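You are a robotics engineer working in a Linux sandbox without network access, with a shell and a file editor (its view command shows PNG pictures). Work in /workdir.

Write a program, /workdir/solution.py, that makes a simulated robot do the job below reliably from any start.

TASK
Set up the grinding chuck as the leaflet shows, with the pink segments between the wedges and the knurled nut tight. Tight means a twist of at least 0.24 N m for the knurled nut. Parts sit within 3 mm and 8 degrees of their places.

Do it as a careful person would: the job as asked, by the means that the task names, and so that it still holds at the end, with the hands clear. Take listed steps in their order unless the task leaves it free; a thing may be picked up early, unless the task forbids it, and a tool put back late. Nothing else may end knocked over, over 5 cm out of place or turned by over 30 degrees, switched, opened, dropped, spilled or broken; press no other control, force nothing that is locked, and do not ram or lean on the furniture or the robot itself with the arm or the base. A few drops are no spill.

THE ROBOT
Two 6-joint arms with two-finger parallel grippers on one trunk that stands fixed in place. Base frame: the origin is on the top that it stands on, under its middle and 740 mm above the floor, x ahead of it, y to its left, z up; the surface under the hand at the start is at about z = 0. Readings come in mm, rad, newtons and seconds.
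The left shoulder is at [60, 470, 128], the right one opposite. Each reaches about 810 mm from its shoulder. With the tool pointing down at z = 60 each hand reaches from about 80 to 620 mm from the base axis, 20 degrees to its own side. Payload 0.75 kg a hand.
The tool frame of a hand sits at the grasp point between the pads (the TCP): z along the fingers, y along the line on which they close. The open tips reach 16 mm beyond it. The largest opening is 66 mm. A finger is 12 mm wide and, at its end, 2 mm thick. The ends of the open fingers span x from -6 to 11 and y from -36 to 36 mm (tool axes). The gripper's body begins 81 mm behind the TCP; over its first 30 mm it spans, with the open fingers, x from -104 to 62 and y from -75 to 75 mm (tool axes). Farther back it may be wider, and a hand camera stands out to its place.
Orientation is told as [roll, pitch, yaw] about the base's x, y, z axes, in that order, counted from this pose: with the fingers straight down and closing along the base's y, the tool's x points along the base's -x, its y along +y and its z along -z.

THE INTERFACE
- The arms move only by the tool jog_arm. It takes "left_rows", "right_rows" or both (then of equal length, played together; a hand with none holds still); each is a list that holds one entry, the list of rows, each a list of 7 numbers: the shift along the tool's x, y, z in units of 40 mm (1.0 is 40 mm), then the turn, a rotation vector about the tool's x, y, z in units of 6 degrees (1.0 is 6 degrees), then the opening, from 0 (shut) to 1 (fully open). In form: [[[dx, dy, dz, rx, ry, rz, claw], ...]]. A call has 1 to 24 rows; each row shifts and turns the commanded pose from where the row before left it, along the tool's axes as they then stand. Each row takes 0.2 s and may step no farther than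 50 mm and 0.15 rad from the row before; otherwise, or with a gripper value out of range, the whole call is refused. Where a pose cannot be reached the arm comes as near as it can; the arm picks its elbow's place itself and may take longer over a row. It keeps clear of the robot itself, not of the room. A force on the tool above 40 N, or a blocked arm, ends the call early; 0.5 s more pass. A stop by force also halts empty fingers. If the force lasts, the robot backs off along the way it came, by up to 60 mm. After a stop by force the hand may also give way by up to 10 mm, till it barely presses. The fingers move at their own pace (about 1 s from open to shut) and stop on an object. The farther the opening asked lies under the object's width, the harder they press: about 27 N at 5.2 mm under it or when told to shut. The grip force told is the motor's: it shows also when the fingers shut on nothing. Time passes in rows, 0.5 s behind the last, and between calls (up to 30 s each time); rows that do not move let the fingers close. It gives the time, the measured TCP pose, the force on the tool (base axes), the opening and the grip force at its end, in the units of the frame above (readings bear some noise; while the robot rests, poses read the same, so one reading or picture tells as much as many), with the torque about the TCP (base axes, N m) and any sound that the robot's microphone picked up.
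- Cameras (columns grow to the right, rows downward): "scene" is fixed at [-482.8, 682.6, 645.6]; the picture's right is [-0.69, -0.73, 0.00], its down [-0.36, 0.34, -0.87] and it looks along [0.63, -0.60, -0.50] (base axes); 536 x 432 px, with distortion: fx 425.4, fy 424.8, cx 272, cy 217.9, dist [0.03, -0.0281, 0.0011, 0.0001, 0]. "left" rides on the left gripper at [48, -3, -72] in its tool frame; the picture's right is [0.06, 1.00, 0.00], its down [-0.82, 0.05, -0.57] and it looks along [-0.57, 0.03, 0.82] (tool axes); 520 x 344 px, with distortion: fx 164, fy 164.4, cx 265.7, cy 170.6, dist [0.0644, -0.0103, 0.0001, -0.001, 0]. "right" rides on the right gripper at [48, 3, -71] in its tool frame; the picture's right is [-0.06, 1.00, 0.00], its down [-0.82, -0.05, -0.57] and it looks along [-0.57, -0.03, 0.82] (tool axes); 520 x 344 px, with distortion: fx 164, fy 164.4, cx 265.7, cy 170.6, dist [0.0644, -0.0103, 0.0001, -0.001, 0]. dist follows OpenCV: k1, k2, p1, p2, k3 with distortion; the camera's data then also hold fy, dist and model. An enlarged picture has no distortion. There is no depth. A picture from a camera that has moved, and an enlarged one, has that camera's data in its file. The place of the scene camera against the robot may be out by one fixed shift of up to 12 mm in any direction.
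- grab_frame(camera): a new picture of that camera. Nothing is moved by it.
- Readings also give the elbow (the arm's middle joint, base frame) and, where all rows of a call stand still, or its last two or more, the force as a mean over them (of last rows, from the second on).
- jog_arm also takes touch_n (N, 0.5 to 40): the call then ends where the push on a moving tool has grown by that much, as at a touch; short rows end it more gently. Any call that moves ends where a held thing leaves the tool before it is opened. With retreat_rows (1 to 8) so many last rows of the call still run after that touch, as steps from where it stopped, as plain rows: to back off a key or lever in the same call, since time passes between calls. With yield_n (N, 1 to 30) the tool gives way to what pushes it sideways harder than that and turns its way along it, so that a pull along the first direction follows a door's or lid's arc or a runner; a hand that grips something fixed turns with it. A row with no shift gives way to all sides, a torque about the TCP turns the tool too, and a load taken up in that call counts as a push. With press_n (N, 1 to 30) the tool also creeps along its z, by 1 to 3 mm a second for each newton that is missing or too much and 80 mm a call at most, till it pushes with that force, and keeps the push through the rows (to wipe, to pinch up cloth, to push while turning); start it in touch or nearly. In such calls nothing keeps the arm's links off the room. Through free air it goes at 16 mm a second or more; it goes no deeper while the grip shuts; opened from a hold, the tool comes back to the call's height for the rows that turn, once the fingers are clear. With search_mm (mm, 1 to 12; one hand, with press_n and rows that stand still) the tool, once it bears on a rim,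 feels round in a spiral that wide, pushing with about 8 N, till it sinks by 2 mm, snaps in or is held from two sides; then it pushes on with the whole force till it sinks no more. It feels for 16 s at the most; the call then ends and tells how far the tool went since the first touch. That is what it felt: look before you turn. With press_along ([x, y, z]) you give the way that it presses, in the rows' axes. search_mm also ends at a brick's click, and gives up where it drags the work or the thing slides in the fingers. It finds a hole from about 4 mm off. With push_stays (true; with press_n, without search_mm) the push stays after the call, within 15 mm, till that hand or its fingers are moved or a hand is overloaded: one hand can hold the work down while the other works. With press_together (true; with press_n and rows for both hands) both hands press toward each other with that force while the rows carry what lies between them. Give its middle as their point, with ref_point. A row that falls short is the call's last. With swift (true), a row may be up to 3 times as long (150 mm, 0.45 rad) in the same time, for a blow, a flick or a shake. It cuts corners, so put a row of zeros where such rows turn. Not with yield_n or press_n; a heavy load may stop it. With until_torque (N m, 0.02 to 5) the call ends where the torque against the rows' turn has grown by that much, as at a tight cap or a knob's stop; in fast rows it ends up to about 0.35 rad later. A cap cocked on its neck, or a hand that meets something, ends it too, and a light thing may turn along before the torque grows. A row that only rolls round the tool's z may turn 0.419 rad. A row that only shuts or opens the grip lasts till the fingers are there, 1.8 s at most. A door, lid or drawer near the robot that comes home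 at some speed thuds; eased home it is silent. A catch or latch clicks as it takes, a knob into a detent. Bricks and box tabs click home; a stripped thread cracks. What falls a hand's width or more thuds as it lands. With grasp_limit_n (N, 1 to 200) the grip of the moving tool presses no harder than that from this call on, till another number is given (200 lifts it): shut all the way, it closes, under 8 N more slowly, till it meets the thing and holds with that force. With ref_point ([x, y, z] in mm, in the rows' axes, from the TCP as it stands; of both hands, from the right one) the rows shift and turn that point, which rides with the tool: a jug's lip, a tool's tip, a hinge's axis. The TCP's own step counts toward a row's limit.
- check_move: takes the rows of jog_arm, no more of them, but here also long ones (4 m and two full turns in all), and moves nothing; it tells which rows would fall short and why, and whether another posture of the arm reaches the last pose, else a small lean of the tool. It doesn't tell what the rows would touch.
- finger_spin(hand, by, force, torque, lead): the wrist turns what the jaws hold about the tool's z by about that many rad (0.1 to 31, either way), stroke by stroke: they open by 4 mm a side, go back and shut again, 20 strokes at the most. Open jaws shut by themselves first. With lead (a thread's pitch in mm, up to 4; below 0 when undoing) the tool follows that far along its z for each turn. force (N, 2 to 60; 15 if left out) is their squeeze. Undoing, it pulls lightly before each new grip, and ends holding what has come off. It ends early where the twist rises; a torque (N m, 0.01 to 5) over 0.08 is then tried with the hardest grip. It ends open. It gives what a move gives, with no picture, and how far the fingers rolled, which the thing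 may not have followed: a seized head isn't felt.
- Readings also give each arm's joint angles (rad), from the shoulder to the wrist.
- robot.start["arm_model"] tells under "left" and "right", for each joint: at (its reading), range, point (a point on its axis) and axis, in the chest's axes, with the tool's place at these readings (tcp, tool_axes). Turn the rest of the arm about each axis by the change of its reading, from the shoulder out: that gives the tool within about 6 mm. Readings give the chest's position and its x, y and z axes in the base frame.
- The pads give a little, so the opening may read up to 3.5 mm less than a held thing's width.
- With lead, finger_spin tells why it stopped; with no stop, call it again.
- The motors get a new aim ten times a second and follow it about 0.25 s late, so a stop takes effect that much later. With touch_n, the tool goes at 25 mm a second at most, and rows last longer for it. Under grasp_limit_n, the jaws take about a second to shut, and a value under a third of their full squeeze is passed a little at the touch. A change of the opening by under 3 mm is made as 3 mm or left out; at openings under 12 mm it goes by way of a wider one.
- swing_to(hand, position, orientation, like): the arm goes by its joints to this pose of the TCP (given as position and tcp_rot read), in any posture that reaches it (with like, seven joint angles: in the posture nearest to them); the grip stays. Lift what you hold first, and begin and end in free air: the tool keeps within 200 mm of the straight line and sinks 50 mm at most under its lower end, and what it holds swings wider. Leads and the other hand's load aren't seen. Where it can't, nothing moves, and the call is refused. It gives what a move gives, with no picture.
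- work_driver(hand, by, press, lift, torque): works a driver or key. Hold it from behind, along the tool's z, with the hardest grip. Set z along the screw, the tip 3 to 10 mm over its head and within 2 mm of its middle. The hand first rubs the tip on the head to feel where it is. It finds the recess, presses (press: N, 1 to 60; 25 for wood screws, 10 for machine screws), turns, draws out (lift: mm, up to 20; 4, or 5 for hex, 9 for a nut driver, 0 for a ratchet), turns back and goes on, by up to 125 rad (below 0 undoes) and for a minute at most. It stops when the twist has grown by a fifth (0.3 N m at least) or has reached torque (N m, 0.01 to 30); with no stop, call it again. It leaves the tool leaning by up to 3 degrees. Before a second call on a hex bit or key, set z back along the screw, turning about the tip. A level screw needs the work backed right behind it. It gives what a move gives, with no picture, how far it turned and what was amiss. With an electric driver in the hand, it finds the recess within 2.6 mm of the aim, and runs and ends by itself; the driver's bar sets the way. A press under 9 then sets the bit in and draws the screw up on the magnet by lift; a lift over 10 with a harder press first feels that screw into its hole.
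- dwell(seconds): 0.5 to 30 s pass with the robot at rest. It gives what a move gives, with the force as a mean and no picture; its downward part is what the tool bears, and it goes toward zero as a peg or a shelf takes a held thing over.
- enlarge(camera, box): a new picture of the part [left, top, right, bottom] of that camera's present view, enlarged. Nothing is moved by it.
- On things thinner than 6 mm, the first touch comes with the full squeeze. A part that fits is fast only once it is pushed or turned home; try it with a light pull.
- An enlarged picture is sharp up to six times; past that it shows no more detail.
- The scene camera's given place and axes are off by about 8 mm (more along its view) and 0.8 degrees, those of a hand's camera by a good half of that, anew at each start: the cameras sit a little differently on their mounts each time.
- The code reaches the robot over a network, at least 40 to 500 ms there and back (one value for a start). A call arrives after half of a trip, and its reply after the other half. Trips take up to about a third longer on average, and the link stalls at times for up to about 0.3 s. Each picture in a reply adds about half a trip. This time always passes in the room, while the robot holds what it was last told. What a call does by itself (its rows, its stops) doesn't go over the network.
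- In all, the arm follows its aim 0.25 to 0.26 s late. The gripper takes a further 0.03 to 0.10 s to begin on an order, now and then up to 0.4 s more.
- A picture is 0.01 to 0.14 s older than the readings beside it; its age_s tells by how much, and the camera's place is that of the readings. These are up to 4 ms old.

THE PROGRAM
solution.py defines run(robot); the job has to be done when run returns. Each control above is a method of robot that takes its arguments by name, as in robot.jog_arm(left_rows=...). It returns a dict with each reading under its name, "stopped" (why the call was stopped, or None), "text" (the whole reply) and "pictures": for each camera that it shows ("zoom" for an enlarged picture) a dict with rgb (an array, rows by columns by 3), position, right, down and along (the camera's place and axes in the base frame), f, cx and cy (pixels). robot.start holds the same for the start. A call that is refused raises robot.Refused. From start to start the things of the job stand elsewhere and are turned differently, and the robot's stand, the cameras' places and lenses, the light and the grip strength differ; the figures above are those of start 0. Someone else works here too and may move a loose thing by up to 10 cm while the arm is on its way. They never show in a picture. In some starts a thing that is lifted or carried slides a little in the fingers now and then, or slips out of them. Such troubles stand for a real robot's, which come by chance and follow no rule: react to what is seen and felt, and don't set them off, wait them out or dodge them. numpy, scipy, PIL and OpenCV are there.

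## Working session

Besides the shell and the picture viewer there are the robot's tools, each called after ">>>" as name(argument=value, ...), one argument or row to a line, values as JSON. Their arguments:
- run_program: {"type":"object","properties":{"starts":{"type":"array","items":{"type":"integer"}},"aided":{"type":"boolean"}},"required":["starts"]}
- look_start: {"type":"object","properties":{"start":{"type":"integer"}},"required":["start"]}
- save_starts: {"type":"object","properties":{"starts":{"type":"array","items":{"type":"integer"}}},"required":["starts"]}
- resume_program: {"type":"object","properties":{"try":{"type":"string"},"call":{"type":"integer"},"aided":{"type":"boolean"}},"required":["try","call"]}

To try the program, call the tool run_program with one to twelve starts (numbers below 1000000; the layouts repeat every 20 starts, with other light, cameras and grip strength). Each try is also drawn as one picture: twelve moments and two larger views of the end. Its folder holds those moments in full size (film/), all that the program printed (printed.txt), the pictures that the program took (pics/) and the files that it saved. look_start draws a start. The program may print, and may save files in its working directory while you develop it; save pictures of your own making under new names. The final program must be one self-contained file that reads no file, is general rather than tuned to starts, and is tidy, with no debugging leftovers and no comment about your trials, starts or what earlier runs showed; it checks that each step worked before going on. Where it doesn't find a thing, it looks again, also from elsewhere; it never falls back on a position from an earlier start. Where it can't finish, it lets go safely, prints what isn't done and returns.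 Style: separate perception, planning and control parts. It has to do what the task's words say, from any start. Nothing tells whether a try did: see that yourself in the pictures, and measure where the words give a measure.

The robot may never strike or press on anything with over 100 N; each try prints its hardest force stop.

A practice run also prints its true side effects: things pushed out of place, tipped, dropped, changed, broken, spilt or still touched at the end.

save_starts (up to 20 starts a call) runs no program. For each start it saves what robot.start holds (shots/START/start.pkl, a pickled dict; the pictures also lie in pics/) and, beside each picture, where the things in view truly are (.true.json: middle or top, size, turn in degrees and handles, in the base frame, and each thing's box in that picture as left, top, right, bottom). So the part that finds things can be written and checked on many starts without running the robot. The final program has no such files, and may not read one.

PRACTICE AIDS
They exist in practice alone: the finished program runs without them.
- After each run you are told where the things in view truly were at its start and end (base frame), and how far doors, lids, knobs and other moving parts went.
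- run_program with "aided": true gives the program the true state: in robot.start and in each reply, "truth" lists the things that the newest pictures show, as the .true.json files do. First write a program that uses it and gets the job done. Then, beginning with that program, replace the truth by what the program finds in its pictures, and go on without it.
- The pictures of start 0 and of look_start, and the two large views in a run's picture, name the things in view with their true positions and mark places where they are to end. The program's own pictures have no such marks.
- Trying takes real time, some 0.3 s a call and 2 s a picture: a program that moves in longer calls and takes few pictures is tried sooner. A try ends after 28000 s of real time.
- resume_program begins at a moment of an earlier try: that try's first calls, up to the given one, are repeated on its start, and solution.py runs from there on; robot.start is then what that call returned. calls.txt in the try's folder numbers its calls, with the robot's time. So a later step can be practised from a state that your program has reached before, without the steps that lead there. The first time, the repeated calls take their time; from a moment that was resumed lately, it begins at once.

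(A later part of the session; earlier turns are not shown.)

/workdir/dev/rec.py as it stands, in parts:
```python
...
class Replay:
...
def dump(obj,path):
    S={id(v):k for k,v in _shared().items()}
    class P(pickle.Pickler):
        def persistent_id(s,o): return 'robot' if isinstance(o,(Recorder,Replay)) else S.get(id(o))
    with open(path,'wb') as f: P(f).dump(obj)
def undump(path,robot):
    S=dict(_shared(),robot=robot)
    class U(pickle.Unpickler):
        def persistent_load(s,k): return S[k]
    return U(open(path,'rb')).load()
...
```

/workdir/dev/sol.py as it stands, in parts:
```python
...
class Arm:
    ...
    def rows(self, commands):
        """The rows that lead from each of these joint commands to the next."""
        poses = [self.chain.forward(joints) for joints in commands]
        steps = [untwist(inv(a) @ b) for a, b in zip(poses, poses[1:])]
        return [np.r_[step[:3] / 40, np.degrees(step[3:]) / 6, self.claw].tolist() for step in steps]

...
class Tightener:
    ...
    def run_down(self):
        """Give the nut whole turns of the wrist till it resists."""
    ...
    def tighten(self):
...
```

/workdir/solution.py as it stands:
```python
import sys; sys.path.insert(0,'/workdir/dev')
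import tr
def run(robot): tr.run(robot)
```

```bash
cd /workdir; rm -rf runs/024*/pics; timeout 300 python3 dev/rep.py 024; grep -A22 "run_down" runs/024_start61/trace.txt | cut -c1-140; grep -B8 -A12 "TROUBLE in see_held" runs/024_start61/trace.txt | cut -c1-160;  grep -B8 -A10 "chuck is not" runs/024_start155/trace.txt | cut -c1-160
```

```text
024_start148 n=15 worst (2.0, 0, 'segment') tilt 0 chuck [165. -50.] -90.0 ['0.381'] 698 end t 1064 cpu 43 transfers 15
024_start150 n=15 worst (1.4, 0, 'wedge') tilt 0 chuck [165. -51.] -90.0 ['0.266', '0.298', '0.257', '0.293'] 780 end t 1039 cpu 53 transfers 16
     124 TROUBLE in see_part : the steel wedge is not where it was score 0.03
     128  search ['steel wedge']
024_start153 n=15 worst (2.2, 0, 'segment') tilt 0 chuck [165.  -1.] -90.0 ['0.371'] 710 end t 1011 cpu 42 transfers 15
024_start155 n=15 worst (2.2, 0, 'segment') tilt 0 chuck [165.   0.] -90.0 ['0.366'] 758 end t 1068 cpu 58 transfers 16
     84 TROUBLE in see_part : the steel wedge is not where it was score 0.06
     87  search ['steel wedge']
     369 TROUBLE in follow_chuck : the chuck is not where it was score 0.26
     371 TROUBLE in travel : the left arm cannot reach its target score 0.26
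024_start156 n=15 worst (1.4, 0, 'segment') tilt 0 chuck [165.   0.] -90.0 ['0.252', '0.259', '0.285', '0.326'] 773 end t 992 cpu 44 transfers 15
024_start157 n=15 worst (1.4, 0, 'segment') tilt 180 chuck [164.  -2.] -90.0 ['0.413'] 748 end t 1007 cpu 48 transfers 18
     339 TROUBLE in travel : the left arm stopped in row 5 (left hand): the held thing left the tool score 0.81
     342  search ['pink segment']
     484 TROUBLE in pick : the hand would meet the robot at the pink segment score 0.85
024_start158 n=15 worst (1.4, 0, 'segment') tilt 0 chuck [165.   0.] -90.0 ['0.363'] 713 end t 898 cpu 41 transfers 15
024_start159 n=15 worst (1.4, 0, 'segment') tilt 0 chuck [165.   0.] -90.0 ['0.366'] 785 end t 1122 cpu 50 transfers 16
     535  seat segment 5 False 0.63 186 [-1.2 -0.   2.7 -0.4 -1.5  0.5]
024_start161 n=15 worst (1.4, 0, 'segment') tilt 0 chuck [165.   0.] -90.0 ['0.35'] 716 end t 974 cpu 70 transfers 16
024_start61 n=15 worst (2.2, 0, 'segment') tilt 0 chuck [165.   0.] -90.0 ['0.252', '0.266', '0.228', '0.374'] 918 end t 1335 cpu 48 transfers 19
     245 TROUBLE in pick : the right arm stopped in row 4 (right hand): the held thing left the tool score 0.83
     249  search ['steel wedge']
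     417 TROUBLE in see_held : the pink segment is not between the fingers as it should be score 0.27
     420 TROUBLE in see_held : the pink segment is not between the fingers as it should be score 0.21
     611 TROUBLE in pick : the left arm stopped in row 5 (left hand): the held thing left the tool score 0.71
     614  search ['star clamp']
741 == run_down t 1084
755  regrip 0.86 6.04 hand z 0.4
761  regrip 0.83 4.28 hand z 1.7
768  regrip 0.83 2.91 hand z 0.4
774  regrip 0.81 1.81 hand z 1.5
781  regrip 0.81 0.53 hand z -0.8
783  STOP stopped in row 15 (right hand): the torque grew by the amount asked; the co [-2.6, -0.2, 1.2] [162.    2.6  73.4]
798  regrip 0.81 -0.38 hand z 0.0
815  tighten 0.252 -1.9 4.8 19.8
820  regrip 0.81 -0.25 hand z -1.4
837  tighten 0.266 -1.9 4.1 20.0
842  regrip 0.82 -0.44 hand z 1.1
860  tighten 0.228 -1.83 4.6 20.1
865  regrip 0.83 -0.61 hand z -0.8
910  tighten 0.374 -0.22 3.1 20.1
915  inspect 0.49 [168.2   1.5  -0.3   0.3  -0.3   0.2]
915  seat segment 3 True 0.69 196 [ 0.4  0.4  0.3  0.3 -0.4  0.9]
915  seat segment 2 True 0.59 184 [-1.4  0.4 -0.1  0.5  0.   1. ]
915  seat segment 1 True 0.6 237 [-0.1 -0.4 -0.2 -0.4  0.  -0.1]
915  seat segment 4 True hidden
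915  seat segment 5 True 0.71 117 [ 0.2  1.   0.1 -0.  -0.4  0.9]
915  seat segment 0 True 0.65 203 [-0.5  1.3  0.2 -0.2  0.1  0.1]
918 end t 1335 cpu 48
391  aim [-0.3  0.3 30.9 -0.1 -0.1  0.2] chuck 0.6 [ 0.8  0.9 -1.   0.5 -0.3  0.5]
397  lower -0.3 [3.0, -3.0, 12.5]
399  held 0.75 [ 0.3  0.1  0.5 -0.1 -0.1  0.1] 20.0
399  aim [-1.6  0.1 -0.7  0.  -0.2  0.1] chuck 0.62 [ 1.2  1.2 -0.7  0.7 -0.5  0.6]
404  seat segment 2 True 0.66 155 [-1.5 -0.2 -0.1  0.4  0.1  0.3]
404 == pink segment left seat 1 tilt 0 0 width 20.5 from [160.8 135.7  32. ] up 1.0 t 580
408  part 0.72 [ 0.9  0.2 -1.1  0.2 -0.2  0.3]
411  part 0.72 [ 0.2 -0.5 -0.1 -0.1 -0.   0.1]
417 TROUBLE in see_held : the pink segment is not between the fingers as it should be score 0.27
417  recover 20.0 True
420 TROUBLE in see_held : the pink segment is not between the fingers as it should be score 0.21
422  lower 16.4 [-0.7, -1.5, 24.0]
428 == pink segment left seat 1 tilt 0 0 width 20.5 from [220. 180.  32.] up 1.0 t 618
432  part 0.68 [-1.5 -1.2 -1.  -0.   0.   0.3]
435  part 0.64 [ 0.2 -0.1  0.3 -0.  -0.1  0.1]
441  held 0.8 [ 0.2  0.1 -0.6 -0.  -0.2 -0. ] 20.0
444  held 0.78 [ 0.2  0.1 -0.5 -0.  -0.2 -0. ] 20.0
444  aim [ 0.2 -0.4 30.3  0.   0.2 -0.4] chuck 0.61 [ 0.8 -0.3  0.4  0.  -0.1  0.3]
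450  lower -1.2 [2.6, -4.3, 9.5]
452  held 0.79 [ 0.3  0.1 -0.5  0.  -0.2  0. ] 20.0
452  aim [-0.8 -0.8 -0.  -0.  -0.4  0.1] chuck 0.61 [ 0.8 -0.1 -0.6 -0.2  0.2  0.2]
457  seat segment 1 True 0.69 155 [-1.  -0.9 -0.8  0.   0.2  0.1]
457 == pink segment left seat 4 tilt 0 0 width 20.5 from [105.8 180.   32. ] up 1.0 t 652
342  part 0.61 [ 0.1 -0.3 -0.2 -0.   0.   0.1]
351  held 0.65 [-0.1  0.9 -0.   0.1  0.2 -0.2] 19.7
355  held 0.61 [ 0.1 -1.  -1.9  3.1  0.  -0.4] 19.7
355  aim [ 2.5 -3.6 26.8  2.4 -0.4 -0.4] chuck 0.51 [-0.2 -0.2 -0.1 -0.3 -0.1 -0.1]
363  held 0.72 [ 0.2 -0.7 -1.8  3.4 -0.  -0.5] 19.7
363  aim [ 0.1  0.4 31.3  0.3 -0.  -0.1] chuck 0.5 [-0.1 -0.  -0.4 -0.3 -0.  -0.1]
367  lower 18.6 [-0.6, -0.1, 13.1]
369  held 0.73 [ 0.2 -0.7 -1.9  3.3 -0.1 -0.6] 19.7
369 TROUBLE in follow_chuck : the chuck is not where it was score 0.26
369  recover 19.7 True
371 TROUBLE in travel : the left arm cannot reach its target score 0.26
381  lower 12.8 [0.7, -0.6, 16.8]
387  inspect 0.43 [168.2   0.4  -0.2  -0.2   0.1   0.2]
387  seat segment 3 True 0.59 184 [-0.6  0.9  0.8 -0.3  0.4 -0.3]
387 == pink segment left seat 2 tilt 0 0 width 20.5 from [  8.9 158.5  32. ] up 1.0 t 537
391  part 0.68 [-1.6 -0.5 -0.2 -0.  -0.1  0.1]
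394  part 0.65 [-0.2  0.1  0.   0.1  0.  -0. ]
400  held 0.69 [ 0.7  0.5  0.9  0.1 -1.  -0.2] 19.7
404  held 0.72 [ 0.1 -0.3 -0.8  3.2 -0.2 -0.5] 19.7
```

```bash
cd /workdir; cat > dev/tq.py <<'E'
import sys,pickle,numpy as np
for d in sys.argv[1:]:
    log,_=pickle.load(open(f'/workdir/runs/{d}/log.pkl','rb')); print(d); cur=[]
    def flush():
        if len(cur)>4:
            print('  call',cur[0][0],'N',cur[-1][5],'nut yaw',cur[0][4],'->',cur[-1][4],'gap',cur[4][6],'->',cur[-1][6])
            print('   M  ',' '.join(f'{c[1]*100:3.0f}' for c in cur[:36])); print('   dq ',' '.join(f'{c[2]*1000:3.0f}' for c in cur[:36])); print('   yaw',' '.join(f'{c[4]-cur[0][4]:3.0f}' for c in cur[:36])); print('   off',' '.join(f'{np.linalg.norm(c[3]-cur[4][3]):3.1f}' for c in cur[:36]))
        cur.clear()
    for i,(n,k,r) in enumerate(log):
        if n!='jog_arm' or isinstance(r,str): continue
        s='left' if 'left_rows' in k else 'right'; rows=np.array(k[s+'_rows'][0])
        if len(rows)==1 and 0.5<abs(rows[0,5])<0.8 and np.abs(rows[0,:3]).max()<.01:
            q=r[s+'_joint angles'][6]*(1 if s=='right' else -1)
            if not cur: base=q; cmd=0
            else: cmd+=rows[0,5]*np.radians(6)
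            nut=[t for t in r.get('truth') or [] if 'nut' in t['name']]
            cur.append((i,r[s+'_moment'][2],cmd-(q-base),np.array(r[s+'_position'][:2]),nut[0]['yaw'] if nut else 0,r[s+'_grasp_force'],r[s+'_finger_gap']))
        elif not(len(rows)==2 and rows[0,6]==0): flush()
E
python3 dev/tq.py 024_start61 024_start150 024_start156 024_start148 024_start161
```

```text
024_start61
  call 799 N 19.8 nut yaw -27.0 -> -30.0 gap 31.2 -> 30.8
   M     3   4   1   6  12  23  26  23  19  21  28  31  27  20  23   3
   dq    0   4   1  -2   9  15  16  15  17  14  13  22  21  13  19  11
   yaw   0   0   0   0   0   0   0   0  -1  -1  -1  -1  -2  -2  -2  -3
   off 0.9 0.9 0.7 0.6 0.0 0.1 0.6 0.5 0.6 0.5 0.5 0.6 1.4 2.2 3.1 4.1
  call 821 N 20.0 nut yaw -30.0 -> -32.0 gap 31.2 -> 31.2
   M     2   6  -1   0  21  22  29  30  25  21  23  32  30  19  21  25
   dq    0   4   5   9  18  14  21  22  23  13  19  28  27  21  15  17
   yaw   0   0   0   0   0   0   0   0   0  -1  -1  -1  -1  -2  -2  -2
   off 0.7 0.5 0.4 0.2 0.0 0.4 0.5 0.2 0.2 0.4 0.3 0.7 1.5 2.3 3.3 4.0
  call 843 N 20.1 nut yaw -32.0 -> -35.0 gap 31.2 -> 31.2
   M     4   5   6   6  21  15  17  24  26  18  15  18  37  29  18  23  23
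   dq    0  -1  -0   2  11   9  13  13  16  13  12  14  22  17  15  17  18
   yaw   0   0   0   0   0  -1  -1  -1  -1  -1  -2  -2  -2  -2  -3  -3  -3
   off 0.5 0.5 0.5 0.5 0.0 0.1 0.3 0.2 0.1 0.1 0.2 0.3 0.5 1.5 2.5 3.4 4.1
  call 866 N 20.1 nut yaw -35.0 -> -42.0 gap 31.2 -> 31.2
   M     4   5   3   1  29  18  18  16  27  28  19  21  27  24  17  15  20  14  34  19  18  23  28  24  19  17  22  20  18  23  24  32  28  18  25  22
   dq    0  -1   3   2  19  14  13   8  14  20  10  15  19  16  15  12  14  12  17  13  10  18  17  12  14  12  17  15   8  16  11  19  18   8   9  15
   yaw   0   0   0   0   0  -1  -1  -1  -1  -1  -1  -1  -1  -2  -2  -2  -2  -2  -2  -2  -2  -3  -3  -3  -3  -3  -3  -3  -3  -4  -4  -4  -4  -4  -4  -4
   off 0.5 0.5 0.5 0.4 0.0 0.2 0.2 0.3 0.3 0.4 0.2 0.3 0.3 0.7 1.0 1.0 1.4 1.6 2.0 1.9 1.9 2.1 2.3 2.2 2.2 1.9 1.5 1.2 1.2 1.1 1.1 1.1 1.1 1.2 1.2 1.2
024_start150
  call 710 N 25.6 nut yaw 18.0 -> 16.0 gap 31.2 -> 30.4
   M     6  -1   6   4  33  35  19  37  29  24
   dq    0  -1   7   4  22  28  18  26  23  16
   yaw   0   0   0   0  -1  -1  -1  -2  -2  -2
   off 0.8 0.8 0.9 0.3 0.0 0.8 1.7 2.5 3.0 4.0
  call 727 N 26.3 nut yaw 16.0 -> 14.0 gap 31.0 -> 30.1
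   M     1   6   6   9  39  38  29  33  42  16  23
   dq    0   1  -2   6  24  24  14  24  23  13  19
   yaw   0   0   0   0   0  -1  -1  -1  -2  -2  -2
   off 0.6 0.8 0.5 0.4 0.0 0.8 1.5 2.4 3.0 3.8 4.9
  call 744 N 26.2 nut yaw 14.0 -> 12.0 gap 31.0 -> 30.1
   M    10   3   5   6  29  31  35  19  29  35  18  26
   dq    0  -5  -1  -5  13  15  23  11  15  14   6  14
   yaw   0   0   0   0   0  -1  -1  -1  -1  -2  -2  -2
   off 1.3 1.0 1.0 0.9 0.0 0.1 0.4 1.3 2.2 2.8 3.8 4.6
  call 762 N 26.2 nut yaw 12.0 -> 10.0 gap 31.0 -> 30.4
   M     2   5   4   4  34  25  40  23  34  30  11
   dq    0   4   3   2  20  19  30  19  20  22  12
   yaw   0   0   0   0   0   0  -1  -1  -1  -2  -2
   off 0.2 0.8 0.7 0.4 0.0 0.9 1.5 2.4 3.1 3.9 4.9
024_start156
  call 674 N 20.9 nut yaw 33.0 -> 31.0 gap 31.4 -> 31.1
   M     4  -3   0   1  19  16  14  25  18  15  19  26  32  17  20  32
   dq    0   1   3  -0  10  10  14  19  11   8  17  18  24  14  13  20
   yaw   0   0   0   0   0   0   0   0   0  -1  -1  -1  -1  -2  -2  -2
   off 0.2 0.2 0.2 0.1 0.0 0.1 0.2 0.2 0.3 0.2 0.4 0.7 1.6 2.6 3.6 4.2
  call 696 N 21.2 nut yaw 31.0 -> 28.0 gap 31.4 -> 31.1
   M    -1   0   1  -1  19  12  18  17  19  19  18  26  31  19  13  15  20  19  15  17  27  28  22  21  31
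   dq    0   2  -1  -0  13  10   9  13  14   9  11  21  18  10   7   9  10  14  11  12  18  22  18  16  21
   yaw   0   0   0   0   0   0   0   0  -1  -1  -1  -1  -1  -2  -2  -2  -2  -2  -2  -2  -2  -3  -3  -3  -3
   off 0.3 0.2 0.2 0.2 0.0 0.0 0.1 0.1 0.1 0.1 0.0 0.2 0.7 0.7 0.7 0.7 0.7 0.8 0.7 0.3 0.5 1.5 2.4 3.2 4.0
  call 727 N 20.6 nut yaw 28.0 -> 25.0 gap 31.4 -> 30.5
   M     3  -1   0   0  25  18  14  16  21  14  11  17  31  32  24  22  25   9
   dq    0   4   3   3  21  12   9  13  15  16  11   9  20  22  23  15  19   9
   yaw   0   0   0   0   0  -1  -1  -1  -1  -1  -1  -1  -1  -2  -2  -2  -2  -3
   off 0.1 0.1 0.1 0.1 0.0 0.0 0.0 0.0 0.2 0.2 0.1 0.1 0.5 1.2 1.9 3.2 3.9 5.1
  call 752 N 21.1 nut yaw 25.0 -> 23.0 gap 31.4 -> 30.8
   M     2  -6  -1   4  27  41  24  32  35  20  21  25  32
   dq    0   1  -0   4  19  32  23  22  23  13  14  22  24
   yaw   0   0   0   0   0   0  -1  -1  -1  -1  -1  -1  -2
   off 1.0 1.0 1.1 1.2 0.0 0.6 1.4 2.7 3.0 2.3 2.7 3.6 4.0
024_start148
  call 681 N 28.1 nut yaw 50.0 -> 37.0 gap 31.1 -> 31.1
   M     9  -3   1  -2  27  22  28  42  48
   dq    0  -0   3  -4  16  24  21  30  33
   yaw   0   0   0   0  -2  -5  -7 -10 -13
   off 0.6 0.0 0.9 0.4 0.0 0.1 0.4 0.4 0.5
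024_start161
  call 690 N 33.0 nut yaw -24.0 -> -37.0 gap 30.9 -> 30.3
   M     7   7   6   8  29  34  36  39  36  31  33  33  41  44  41  20  32   6
   dq    0   4   3   6  20  21  25  29  23  25  23  25  31  32  32  12  21   1
   yaw   0   0   0   0   0  -1  -3  -5  -6  -7  -7  -7  -8 -11 -12 -13 -13 -13
   off 0.1 0.1 0.1 0.1 0.0 0.1 0.1 0.2 0.3 0.3 0.3 0.4 0.5 0.7 1.2 2.3 3.1 4.3
```

```bash
cd /workdir; grep -l finger_spin runs/*/calls.txt; ls dev; grep -l "finger_spin" dev/*.py runs/*/solution.py runs/*/sol_used.txt 2>/dev/null; ls runs/024_start61; grep -rn "resume\|offset" dev/*.py | head
```

```text
runs/012_start56/calls.txt
runs/016_start56/calls.txt
__pycache__
an1.py
an2.py
an3.py
an4.py
an5.py
ba.py
base.py
build.py
cal_004_start0.pkl
cal_004_start3.pkl
cal_1.pkl
cal_22.pkl
cal_25.pkl
cal_26.pkl
cal_27.pkl
cal_29.pkl
cal_3.pkl
cal_30.pkl
cal_34.pkl
cal_35.pkl
cal_37.pkl
cal_38.pkl
det.py
e21.py
ed.py
edge.pkl
final_v1.py
fr.py
hist.py
lay.py
lg.py
load.py
load2.py
nut56.pkl
pics.py
pl.py
prep_011_start40.pkl
prep_011_start42.pkl
prep_011_start44.pkl
prep_011_start48.pkl
prep_011_start51.pkl
prep_011_start57.pkl
rec.py
rep.py
rp.py
slips.py
sol.py
stub.py
t1.py
t2.py
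t3.py
t4.py
t5.py
t6.py
t7.py
t8.py
t9.py
tq.py
tr.py
u1.py
u10.py
u2.py
u3.py
u4.py
u5.py
u6.py
u7.py
u8.py
u9.py
v1.py
v2.py
v3.py
v4.py
v5.py
v6.py
v7.py
v8.py
vis.py
vw.py
w1.py
x1.py
x2.py
x3.py
x4.py
x5.py
dev/x4.py
calls.txt
film
film.png
log.pkl
printed.txt
sol_used.txt
solution.py
state_107.pkl
state_153.pkl
state_198.pkl
state_232.pkl
state_252.pkl
state_291.pkl
state_333.pkl
state_370.pkl
state_404.pkl
state_428.pkl
state_457.pkl
state_493.pkl
state_534.pkl
state_560.pkl
state_599.pkl
state_617.pkl
state_658.pkl
state_699.pkl
state_741.pkl
state_77.pkl
state_end.pkl
survey.pkl
trace.txt
dev/final_v1.py:274:# Colours are offsets from the table's wood in a picture's two chroma tones.
dev/final_v1.py:407:        self.across, offsets, strength = picture.edges_across(
dev/final_v1.py:409:        self.places = (pixels * self.across).sum(1)[:, None] + offsets
dev/final_v1.py:508:    cost = np.array([((chroma - np.float32(offset)) ** 2).sum(2) for offset in COLOURS.values()]) / 0.03
dev/final_v1.py:743:        offset = inv(self.forward(guess)) @ target
dev/final_v1.py:744:        guess[5] = self.mirror * np.arctan2(offset[1, 0], offset[0, 0])
dev/final_v1.py:752:    """Where an arm's hand and camera truly are: a shifted base, joint offsets and a shifted camera."""
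dev/final_v1.py:821:        self.normals, self.offsets = planes[:, :3].T, planes[:, 3] - margin
dev/final_v1.py:831:            least = ((near[:, :3] @ o.normals + o.offsets).max(1) - near[:, 3]).min(initial=least)
dev/final_v1.py:876:        return (corners @ self.obstacle.normals + self.obstacle.offsets).max() < 4
```

```bash
cd /workdir; cat dev/x4.py; cat dev/x5.py; grep -B1 -A1 finger_spin runs/012_start56/calls.txt runs/016_start56/calls.txt | head -30; python3 - <<'E'
import pickle
for d in('012_start56','016_start56'):
    log,_=pickle.load(open(f'/workdir/runs/{d}/log.pkl','rb'))
    for i,(n,k,r) in enumerate(log):
        if n=='finger_spin':
            print(d,i,k); print(r if isinstance(r,str) else [l for l in r['text'].split('\n') if not l.startswith(('left','chest','right_'))], [ (t['centre'],t['yaw']) for t in r.get('truth') or [] if 'nut' in t['name']] if not isinstance(r,str) else '')
E
```

```text
from sol import *
import sol, rec
np.set_printoptions(precision=2,suppress=True,linewidth=200)
def run(r):
    h=rec.undump('/workdir/dev/nut56.pkl',r); a=h.arm; w=h.world; D=lambda T:untwist(T)*[1,1,1,57.3,57.3,57.3]
    def roll(to,step=0.35,**o):
        ang=to-a.command[5]; n=int(abs(ang)/step)+1
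        rep=a.read(r.jog_arm(right_rows=[[[0,0,0,0,0,np.degrees(ang/n)/6,a.claw]]*n],**o)); a.command=a.command.copy(); a.command[5]=to
        print(' roll',round(to,2),round(a.joints[5],3),rep['stopped'],rep['right_moment'],rep['right_contact_force'],a.gap,(inv(w.chuck)@a.hand)[:3,3],[t['centre'] for t in rep.get('truth') or [] if 'nut' in t['name']],rep.get('sound',''))
        return rep
    def look():
        T=w.chuck@pose([0,0,64]); s=a.shoot(h.close_box(T)); f=fit([s],NUT.solid,T,doubt(2,2,5,3,3,1),(25,12,6,3,2)); print('  nut',round(f.score,2),D(inv(w.chuck)@f.pose),[t['centre'] for t in r.truth if 'nut' in t['name']])
    P=print; import builtins; builtins.print=lambda *x,**k:None
    roll(2.9)
    for i in range(8):
        a.grip(42,1); roll(-2.9); a.grip(0,1); rep=roll(2.9,until_torque=0.15)
        if rep['stopped']: break
    Y=lambda rep:[t['yaw'] for t in rep['truth'] if 'nut' in t['name']][0]
    P('stop',a.joints[5],Y(rep)); a.command=a.joints.copy(); a.grip(42,1); roll(-1.0); a.grip(0,1); roll(-2.8,.1)
    for k in range(36):
        rep=a.read(r.jog_arm(right_rows=[[[0,0,0,0,0,np.degrees(.08)/6,0]]])); a.command[5]+=.08
        P(round(a.command[5]-a.joints[5],3),rep['right_moment'][2],Y(rep),round(a.gap,1),end='; ')
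    for tq,step in((.3,.05),(.35,.05),(.4,.05),(.4,.15),(.5,.2)):
        a.grip(42,1); roll(-2.0); a.grip(0,1); q=a.joints[5]
        rep=a.read(r.jog_arm(right_rows=[[[0,0,0,0,0,np.degrees(step)/6,0]]*20],until_torque=tq)); a.command[5]=a.joints[5]
        P('\n',tq,step,round(a.joints[5]-q,2),rep['stopped'] and 'STOP',rep['right_moment'],rep['right_contact_force'],Y(rep),end='')
    a.grip(42,1); roll(-1.0)
    rep=a.read(r.finger_spin(hand='right',by=2.0,force=60,torque=0.4,lead=1.5)); P('\n',rep['text'].split('chest axes')[1][50:],rep['right_moment'],Y(rep),a.joints[5],rep['right_grasp_force'])
    a.command=a.joints.copy(); a.grip(45,1); a.line(raised(a.hand,60))
from sol import *
import sol, rec, time, re, pickle
np.set_printoptions(precision=1,suppress=True,linewidth=200)
def run(r):
    a=Arm(r,'right'); a.line(hand_down([200,-380,250],0),30); a.go(parked_pose(a)); a.resync()
    def check(Ts,claw):
        rows=[];T=a.chain.forward(a.command)
        for G in Ts:
            s=untwist(inv(T)@G); rows.append(np.r_[s[:3]/40,np.degrees(s[3:])/6,claw].tolist()); T=G
        return r.check_move(right_rows=[rows])['text']
    out=[]; rng=np.random.default_rng(int(r.start['right_position'][0]))
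    for i in range(500):
        foot=i%3!=2
        c=np.array([60,-470,0.]) if foot else np.zeros(3)
        ang=np.radians(rng.uniform(30,120) if foot else rng.uniform(-100,0)); u=np.array([np.cos(ang),np.sin(ang),0])
        yaw=rng.uniform(-180,180); tilt=rng.choice([0,0,rng.uniform(-55,55),rng.uniform(-25,25)]); z=rng.choice([17,17,44,rng.uniform(10,130)])
        ds=np.linspace(225,115,23) if foot else np.linspace(170,38,23)
        Ts=[hand_down(c+u*d+UP*z,yaw,tilt)@pose([-3.4,0,5-TIP]) for d in ds]
        q=a.chain.posture(Ts[0])
        if not a.chain.allows(q,.1): continue
        mid=a.chain.forward((a.joints+a.chain.posture(raised(Ts[0],60)))/2) if a.chain.posture(raised(Ts[0],60)) is not None else Ts[0]
        claw=rng.choice([.52,.52,.8])
        try: t=check([mid]+Ts,claw)
        except r.Refused as e: t='REFUSED '+str(e)
        out.append((foot,ang,yaw,tilt,z,claw,ds,Ts,t))
    pickle.dump(out,open('map.pkl','wb'))
runs/012_start56/calls.txt-629 1045.9 s enlarge
runs/012_start56/calls.txt:630 1074.7 s finger_spin
runs/012_start56/calls.txt:631 1102.7 s finger_spin
runs/012_start56/calls.txt:632 1129.2 s finger_spin
runs/012_start56/calls.txt:633 1156.2 s finger_spin
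runs/012_start56/calls.txt-634 1157.6 s jog_arm
--
runs/016_start56/calls.txt-716 1239.9 s jog_arm
runs/016_start56/calls.txt:717 1249.8 s finger_spin
runs/016_start56/calls.txt-718 1251.5 s jog_arm
012_start56 630 {'hand': 'right', 'by': 20, 'force': 15, 'torque': 0.35, 'lead': 1.5}
['time_s: 1074.7', 'fingers rolled: 2.321', 'strokes: 5', 'stopped: the arm has no room for the strokes'] [([165.0, 0.0, 75.0], 148.0)]
012_start56 631 {'hand': 'right', 'by': 20, 'force': 15, 'torque': 0.35, 'lead': 1.5}
['time_s: 1102.7', 'fingers rolled: 0.593', 'strokes: 3', 'stopped: the arm has no room for the strokes'] [([165.0, 0.0, 74.0], 115.0)]
012_start56 632 {'hand': 'right', 'by': 20, 'force': 15, 'torque': 0.35, 'lead': 1.5}
['time_s: 1129.2', 'fingers rolled: 0.052', 'strokes: 3', 'stopped: the arm has no room for the strokes'] [([165.0, 0.0, 74.0], 114.0)]
012_start56 633 {'hand': 'right', 'by': 20, 'force': 15, 'torque': 0.35, 'lead': 1.5}
['time_s: 1156.2', 'fingers rolled: 0.052', 'strokes: 3', 'stopped: the arm has no room for the strokes'] [([165.0, 0.0, 74.0], 112.0)]
016_start56 88 {'hand': 'right', 'by': 2.0, 'force': 60, 'torque': 0.4, 'lead': 1.5}
['time_s: 1249.8', 'fingers rolled: 2.007', 'strokes: 2'] [([165.0, -1.0, 67.0], -173.0)]
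```

```bash
cd /workdir; cat runs/016_start56/printed.txt | cut -c1-1500; cd dev; cat > at.py <<'E'
"""Replay from a saved state up to a call and dump the handler. usage: at.py run state call method"""
import sys,rec,sol
d,st,call,m=sys.argv[1],int(sys.argv[2]),int(sys.argv[3]),sys.argv[4]
r=rec.Replay(f'/workdir/runs/{d}/log.pkl'); h=rec.undump(f'/workdir/runs/{d}/state_{st}.pkl',r); r.i=st
old=getattr(type(h),m)
def f(s,*a):
    if r.i==call: rec.dump(h,'/workdir/dev/at.pkl'); print('dumped'); sys.exit()
    return old(s,*a)
setattr(type(h),m,f)
h.run_down(); h.tighten()
E
OMP_NUM_THREADS=1 timeout 200 python3 at.py 024_start61 741 781 regrip;  OMP_NUM_THREADS=1 timeout 200 python3 at.py 024_start61 741 774 regrip; python3 lg.py 024_start61 774 786 | cut -c1-220; sed -n '780,785p' ../runs/024_start61/calls.txt
```

```text
stop -2.0307410730975253 -133.0
0.02 0.09 -34.0 31.1; 0.014 0.11 -39.0 31.1; 0.017 0.07 -43.0 31.1; 0.02 0.12 -48.0 31.1; 0.022 0.08 -52.0 31.1; 0.016 0.07 -57.0 31.1; 0.024 0.12 -61.0 31.1; 0.019 0.0 -66.0 31.1; 0.015 0.05 -71.0 31.1; 0.019 0.09 -75.0 31.1; 0.017 0.05 -80.0 31.1; 0.023 0.11 -84.0 31.1; 0.021 0.08 -89.0 31.1; 0.019 0.11 -93.0 31.1; 0.024 0.08 -98.0 31.1; 0.014 0.03 -103.0 31.1; 0.019 0.09 -107.0 31.1; 0.022 0.11 -112.0 31.1; 0.023 0.11 -116.0 31.1; 0.026 0.15 -120.0 31.1; 0.023 0.21 -125.0 31.1; 0.025 0.18 -130.0 31.1; 0.032 0.26 -134.0 31.1; 0.036 0.28 -138.0 31.1; 0.035 0.32 -139.0 31.3; 0.039 0.33 -142.0 31.3; 0.037 0.33 -146.0 31.3; 0.037 0.38 -149.0 31.3; 0.042 0.4 -151.0 31.3; 0.04 0.36 -154.0 31.3; 0.043 0.46 -158.0 31.3; 0.034 0.37 -159.0 31.1; 0.047 0.49 -159.0 31.1; 0.033 0.25 -160.0 31.3; 0.039 0.32 -160.0 31.1; 0.027 0.2 -160.0 31.3; 
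 0.3 0.05 0.98 None [0.45, 0.03, 0.27] [-0.7, 0.0, -1.0] -163.0
 0.35 0.05 0.97 None [-0.38, 0.05, 0.33] [3.2, 16.9, 5.9] -165.0
 0.4 0.05 0.97 None [-0.41, 0.01, 0.33] [2.2, 11.2, 4.0] -167.0
 0.4 0.15 2.97 None [0.0, -0.07, 0.35] [0.6, 4.4, 3.4] -169.0
 0.5 0.2 3.98 None [0.35, 0.0, 0.04] [-5.3, -2.3, -0.6] -172.0
 0]]
fingers rolled: 2.007
strokes: 2 [-0.4, -0.01, 0.03] -173.0 1.0110785825309265 0.1
774 jog r 2 [-0.8 -0.4  0.1] rz 0.0 q -2.843 M -0.05 [165.0, 0.0] t 1152.6 [171.3  -9.7  81. ] F [2.4, 7.1, -0.5] gap 52.0 0.0 ('nut', [165.0, 0.0, 70.0], 178.0)   
775 jog r 2 [0. 0. 0.] rz 0.0 q -2.843 M -0.01 [165.0, 0.0] t 1154.2 [171.4  -9.8  81. ] F [3.4, 8.1, 0.6] gap 31.2 20.1 ('nut', [165.0, 0.0, 70.0], 178.0)   
776 jog r 18 [ 0.2 -0.3 -0. ] rz 5.69 q 2.841 M 0.05 [165.0, 0.0] t 1160.3 [171.7 -10.   80.2] F [-0.7, -3.2, -0.1] gap 31.2 19.7 ('nut', [165.0, 0.0, 68.0], -147.0)   
777 jog r 2 [0. 0. 0.] rz 0.0 q 2.845 M -0.01 [165.0, 0.0] t 1162.1 [171.5 -10.   80.1] F [0.6, 6.3, 1.6] gap 52.0 0.1 ('nut', [165.0, 0.0, 68.0], -148.0)   
778 jog r 18 [-0.1  0.3  0. ] rz -5.69 q -2.833 M 0.01 [165.0, 0.0] t 1166.5 [171.3 -10.2  81.1] F [1.8, 7.5, -0.6] gap 52.0 0.1 ('nut', [165.0, 0.0, 68.0], -148.0)   
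780 jog r 3 [ 0.3  0.3 13. ] rz 0.0 q -2.841 M -0.01 [165.0, 0.0] t 1168.3 [171.8 -10.   77.4] F [-3.7, -12.1, 0.9] gap 52.0 0.0 ('nut', [165.0, 0.0, 68.0], -148.0)   
781 jog r 2 [-0.4  0.6 -9.5] rz -0.01 q -2.847 M -0.07 [165.0, 0.0] t 1169.5 [172.  -10.   77.5] F [-0.9, -4.0, -5.2] gap 52.0 0.1 ('nut', [165.0, 0.0, 68.0], -148.0)   
782 jog r 2 [0. 0. 0.] rz 0.0 q -2.847 M 0.02 [165.0, 0.0] t 1171.1 [171.5  -9.8  77.6] F [0.5, 1.6, 0.1] gap 30.8 20.4 ('nut', [165.0, 0.0, 68.0], -147.0)   
783 jog r 18 [ 0.2 -0.3 -0. ] rz 5.7 q 1.433 M -0.07 [165.0, 0.0] t 1175.3 [166.  -9.  77.] F [-2.6, -0.2, 1.2] gap 30.4 20.4 ('nut', [165.0, 0.0, 67.0], -27.0) stopped in row 15 (right hand): the torque grew by the amou
784 jog r 2 [0. 0. 0.] rz 0.0 q 1.426 M -0.03 [165.0, 0.0] t 1176.8 [168.8  -9.8  77. ] F [-0.3, 0.9, 0.9] gap 52.0 0.2 ('nut', [165.0, 0.0, 67.0], -27.0)   
785 jog r 8 [ -0.4   1.9 -75.6] rz -0.01 q 1.415 M -0.05 [165.0, 0.0] t 1179.1 [170.9  -8.8 137.3] F [-0.7, -1.9, -9.7] gap 52.0 0.1 ('nut', [165.0, 0.0, 67.0], -27.0)   
786 swi r 1 [0 0 0] rz 0.0 q 1.417 M -0.02 [165.0, 0.0] t 1180.2 [171.   -8.7 135.9] F [0.0, 0.7, 5.0] gap 52.0 0.0 ('nut', [165.0, 0.0, 67.0], -27.0)   
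780 1168.3 s jog_arm
781 1169.5 s jog_arm
782 1171.1 s jog_arm
783 1175.3 s jog_arm
784 1176.8 s jog_arm
785 1179.1 s jog_arm
```

```bash
cd /workdir; cat > solution.py <<'E'
import numpy as np
def run(r):
    Y=lambda rep:[t['yaw'] for t in rep['truth'] if 'nut' in t['name']][0]
    def roll(step,n=1,**o): return r.jog_arm(right_rows=[[[0,0,0,0,0,np.degrees(step)/6,0]]*n],**o)
    rep=roll(0.3,10); print(Y(rep))
    for k in range(48):
        rep=roll(0.05); print(f"{rep['right_moment'][2]:.2f} {Y(rep):.0f} {rep['right_finger_gap']} {rep['right_position'][0]}",end='; ')
    r.jog_arm(right_rows=[[[0,0,0,0,0,0,.8]]*2]); r.jog_arm(right_rows=[[[0,0,-.4,0,0,0,.8]]*4])
E
```

```text
(no output)
```

>>> resume_program(
  try="024_start61",
  call=782,
  aided=true,
)

```text
start 61: the program ran to its end; ended at 1226 s after 51 calls; force stops 0; side effects: none; picture: runs/025_start61/film.png
truly, at the start (base frame, mm): steel wedge middle [25.0, -90.0, 11.0], turned 26.0 degrees; grinding segment middle [160.0, 134.0, 32.0], turned 19.0 degrees; steel wedge middle [187.0, -215.0, 11.0], turned -12.0 degrees; grinding segment middle [45.0, 116.0, 32.0], turned 2.0 degrees; steel wedge middle [45.0, -332.0, 11.0], turned 36.0 degrees; grinding segment middle [33.0, 320.0, 32.0], turned -68.0 degrees; steel wedge middle [192.0, -164.0, 11.0], turned 142.0 degrees; grinding segment middle [105.0, 179.0, 32.0], turned -23.0 degrees; steel wedge middle [196.0, -271.0, 11.0], turned 13.0 degrees; grinding segment middle [43.0, 262.0, 32.0], turned 115.0 degrees; steel wedge middle [204.0, -338.0, 11.0], turned 19.0 degrees; grinding segment middle [110.0, 344.0, 32.0], turned -117.0 degrees; star clamp middle [247.0, 347.0, 8.0], turned -14.0 degrees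; thick washer middle [256.0, -141.0, 4.0], turned 59.0 degrees; knurled nut middle [292.0, -280.0, 8.0], turned -110.0 degrees
truly, at the end (base frame, mm): steel wedge middle [221.0, 18.0, 25.0], turned 30.0 degrees; grinding segment middle [199.0, 39.0, 46.0], turned 60.0 degrees; steel wedge middle [169.0, 48.0, 25.0], turned 89.0 degrees; grinding segment middle [140.0, 39.0, 46.0], turned 120.0 degrees; steel wedge middle [221.0, -42.0, 25.0], turned -30.0 degrees; grinding segment middle [199.0, -64.0, 46.0], turned -60.0 degrees; steel wedge middle [117.0, 18.0, 25.0], turned 149.0 degrees; grinding segment middle [139.0, -62.0, 46.0], turned -120.0 degrees; steel wedge middle [168.0, -71.0, 25.0], turned -90.0 degrees; grinding segment middle [109.0, -11.0, 46.0], turned 180.0 degrees; steel wedge middle [117.0, -41.0, 25.0], turned -150.0 degrees; grinding segment middle [228.0, -11.0, 46.0], turned -1.0 degrees; star clamp middle [169.0, -12.0, 44.0], turned -91.0 degrees; thick washer middle [169.0, -11.0, 56.0], turned -29.0 degrees; knurled nut middle [169.0, -11.0, 67.0], turned -21.0 degrees; chuck body middle [169.0, -11.0, 34.0], turned -90.0 degrees
42.0
0.07 39 31.2 171.7; 0.10 37 31.2 171.7; 0.12 34 31.2 171.7; 0.09 31 31.2 171.8; 0.12 28 31.2 171.8; 0.08 26 31.2 171.6; 0.08 24 31.2 171.5; 0.07 21 31.2 171.5; 0.09 18 31.2 171.5; 0.09 15 31.2 171.5; 0.06 12 31.2 171.5; 0.08 9 31.2 171.5; 0.09 6 31.2 171.4; 0.08 4 31.2 171.4; 0.14 1 31.2 171.4; 0.17 -2 31.2 171.4; 0.16 -4 31.2 171.4; 0.22 -7 31.2 171.4; 0.22 -9 31.2 171.4; 0.23 -10 31.2 170.9; 0.16 -12 31.2 171.0; 0.30 -14 31.2 170.8; 0.27 -16 31.2 170.6; 0.30 -18 31.2 170.1; 0.32 -19 31.2 169.7; 0.29 -20 31.2 169.2; 0.15 -20 31.2 168.3; 0.26 -20 31.2 167.8; 0.14 -20 30.8 166.9; 0.24 -20 30.4 166.4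; 0.31 -20 30.4 166.0; 0.19 -20 29.6 165.2; 0.16 -20 29.6 164.8; 0.28 -21 29.2 164.5; 0.20 -21 28.8 164.2; 0.34 -21 28.4 164.0; 0.36 -21 28.0 163.9; 0.29 -21 27.2 163.7; 0.21 -21 26.8 163.7; 0.21 -21 26.0 163.4; 0.12 -21 24.8 163.3; 0.07 -21 7.2 162.2; 0.00 -21 0.0 161.0; -0.01 -21 0.0 161.0; 0.03 -21 0.0 161.0; 0.11 -21 0.0 161.0; 0.06 -21 0.0 160.9; 0.02 -21 0.0 161.0;
```

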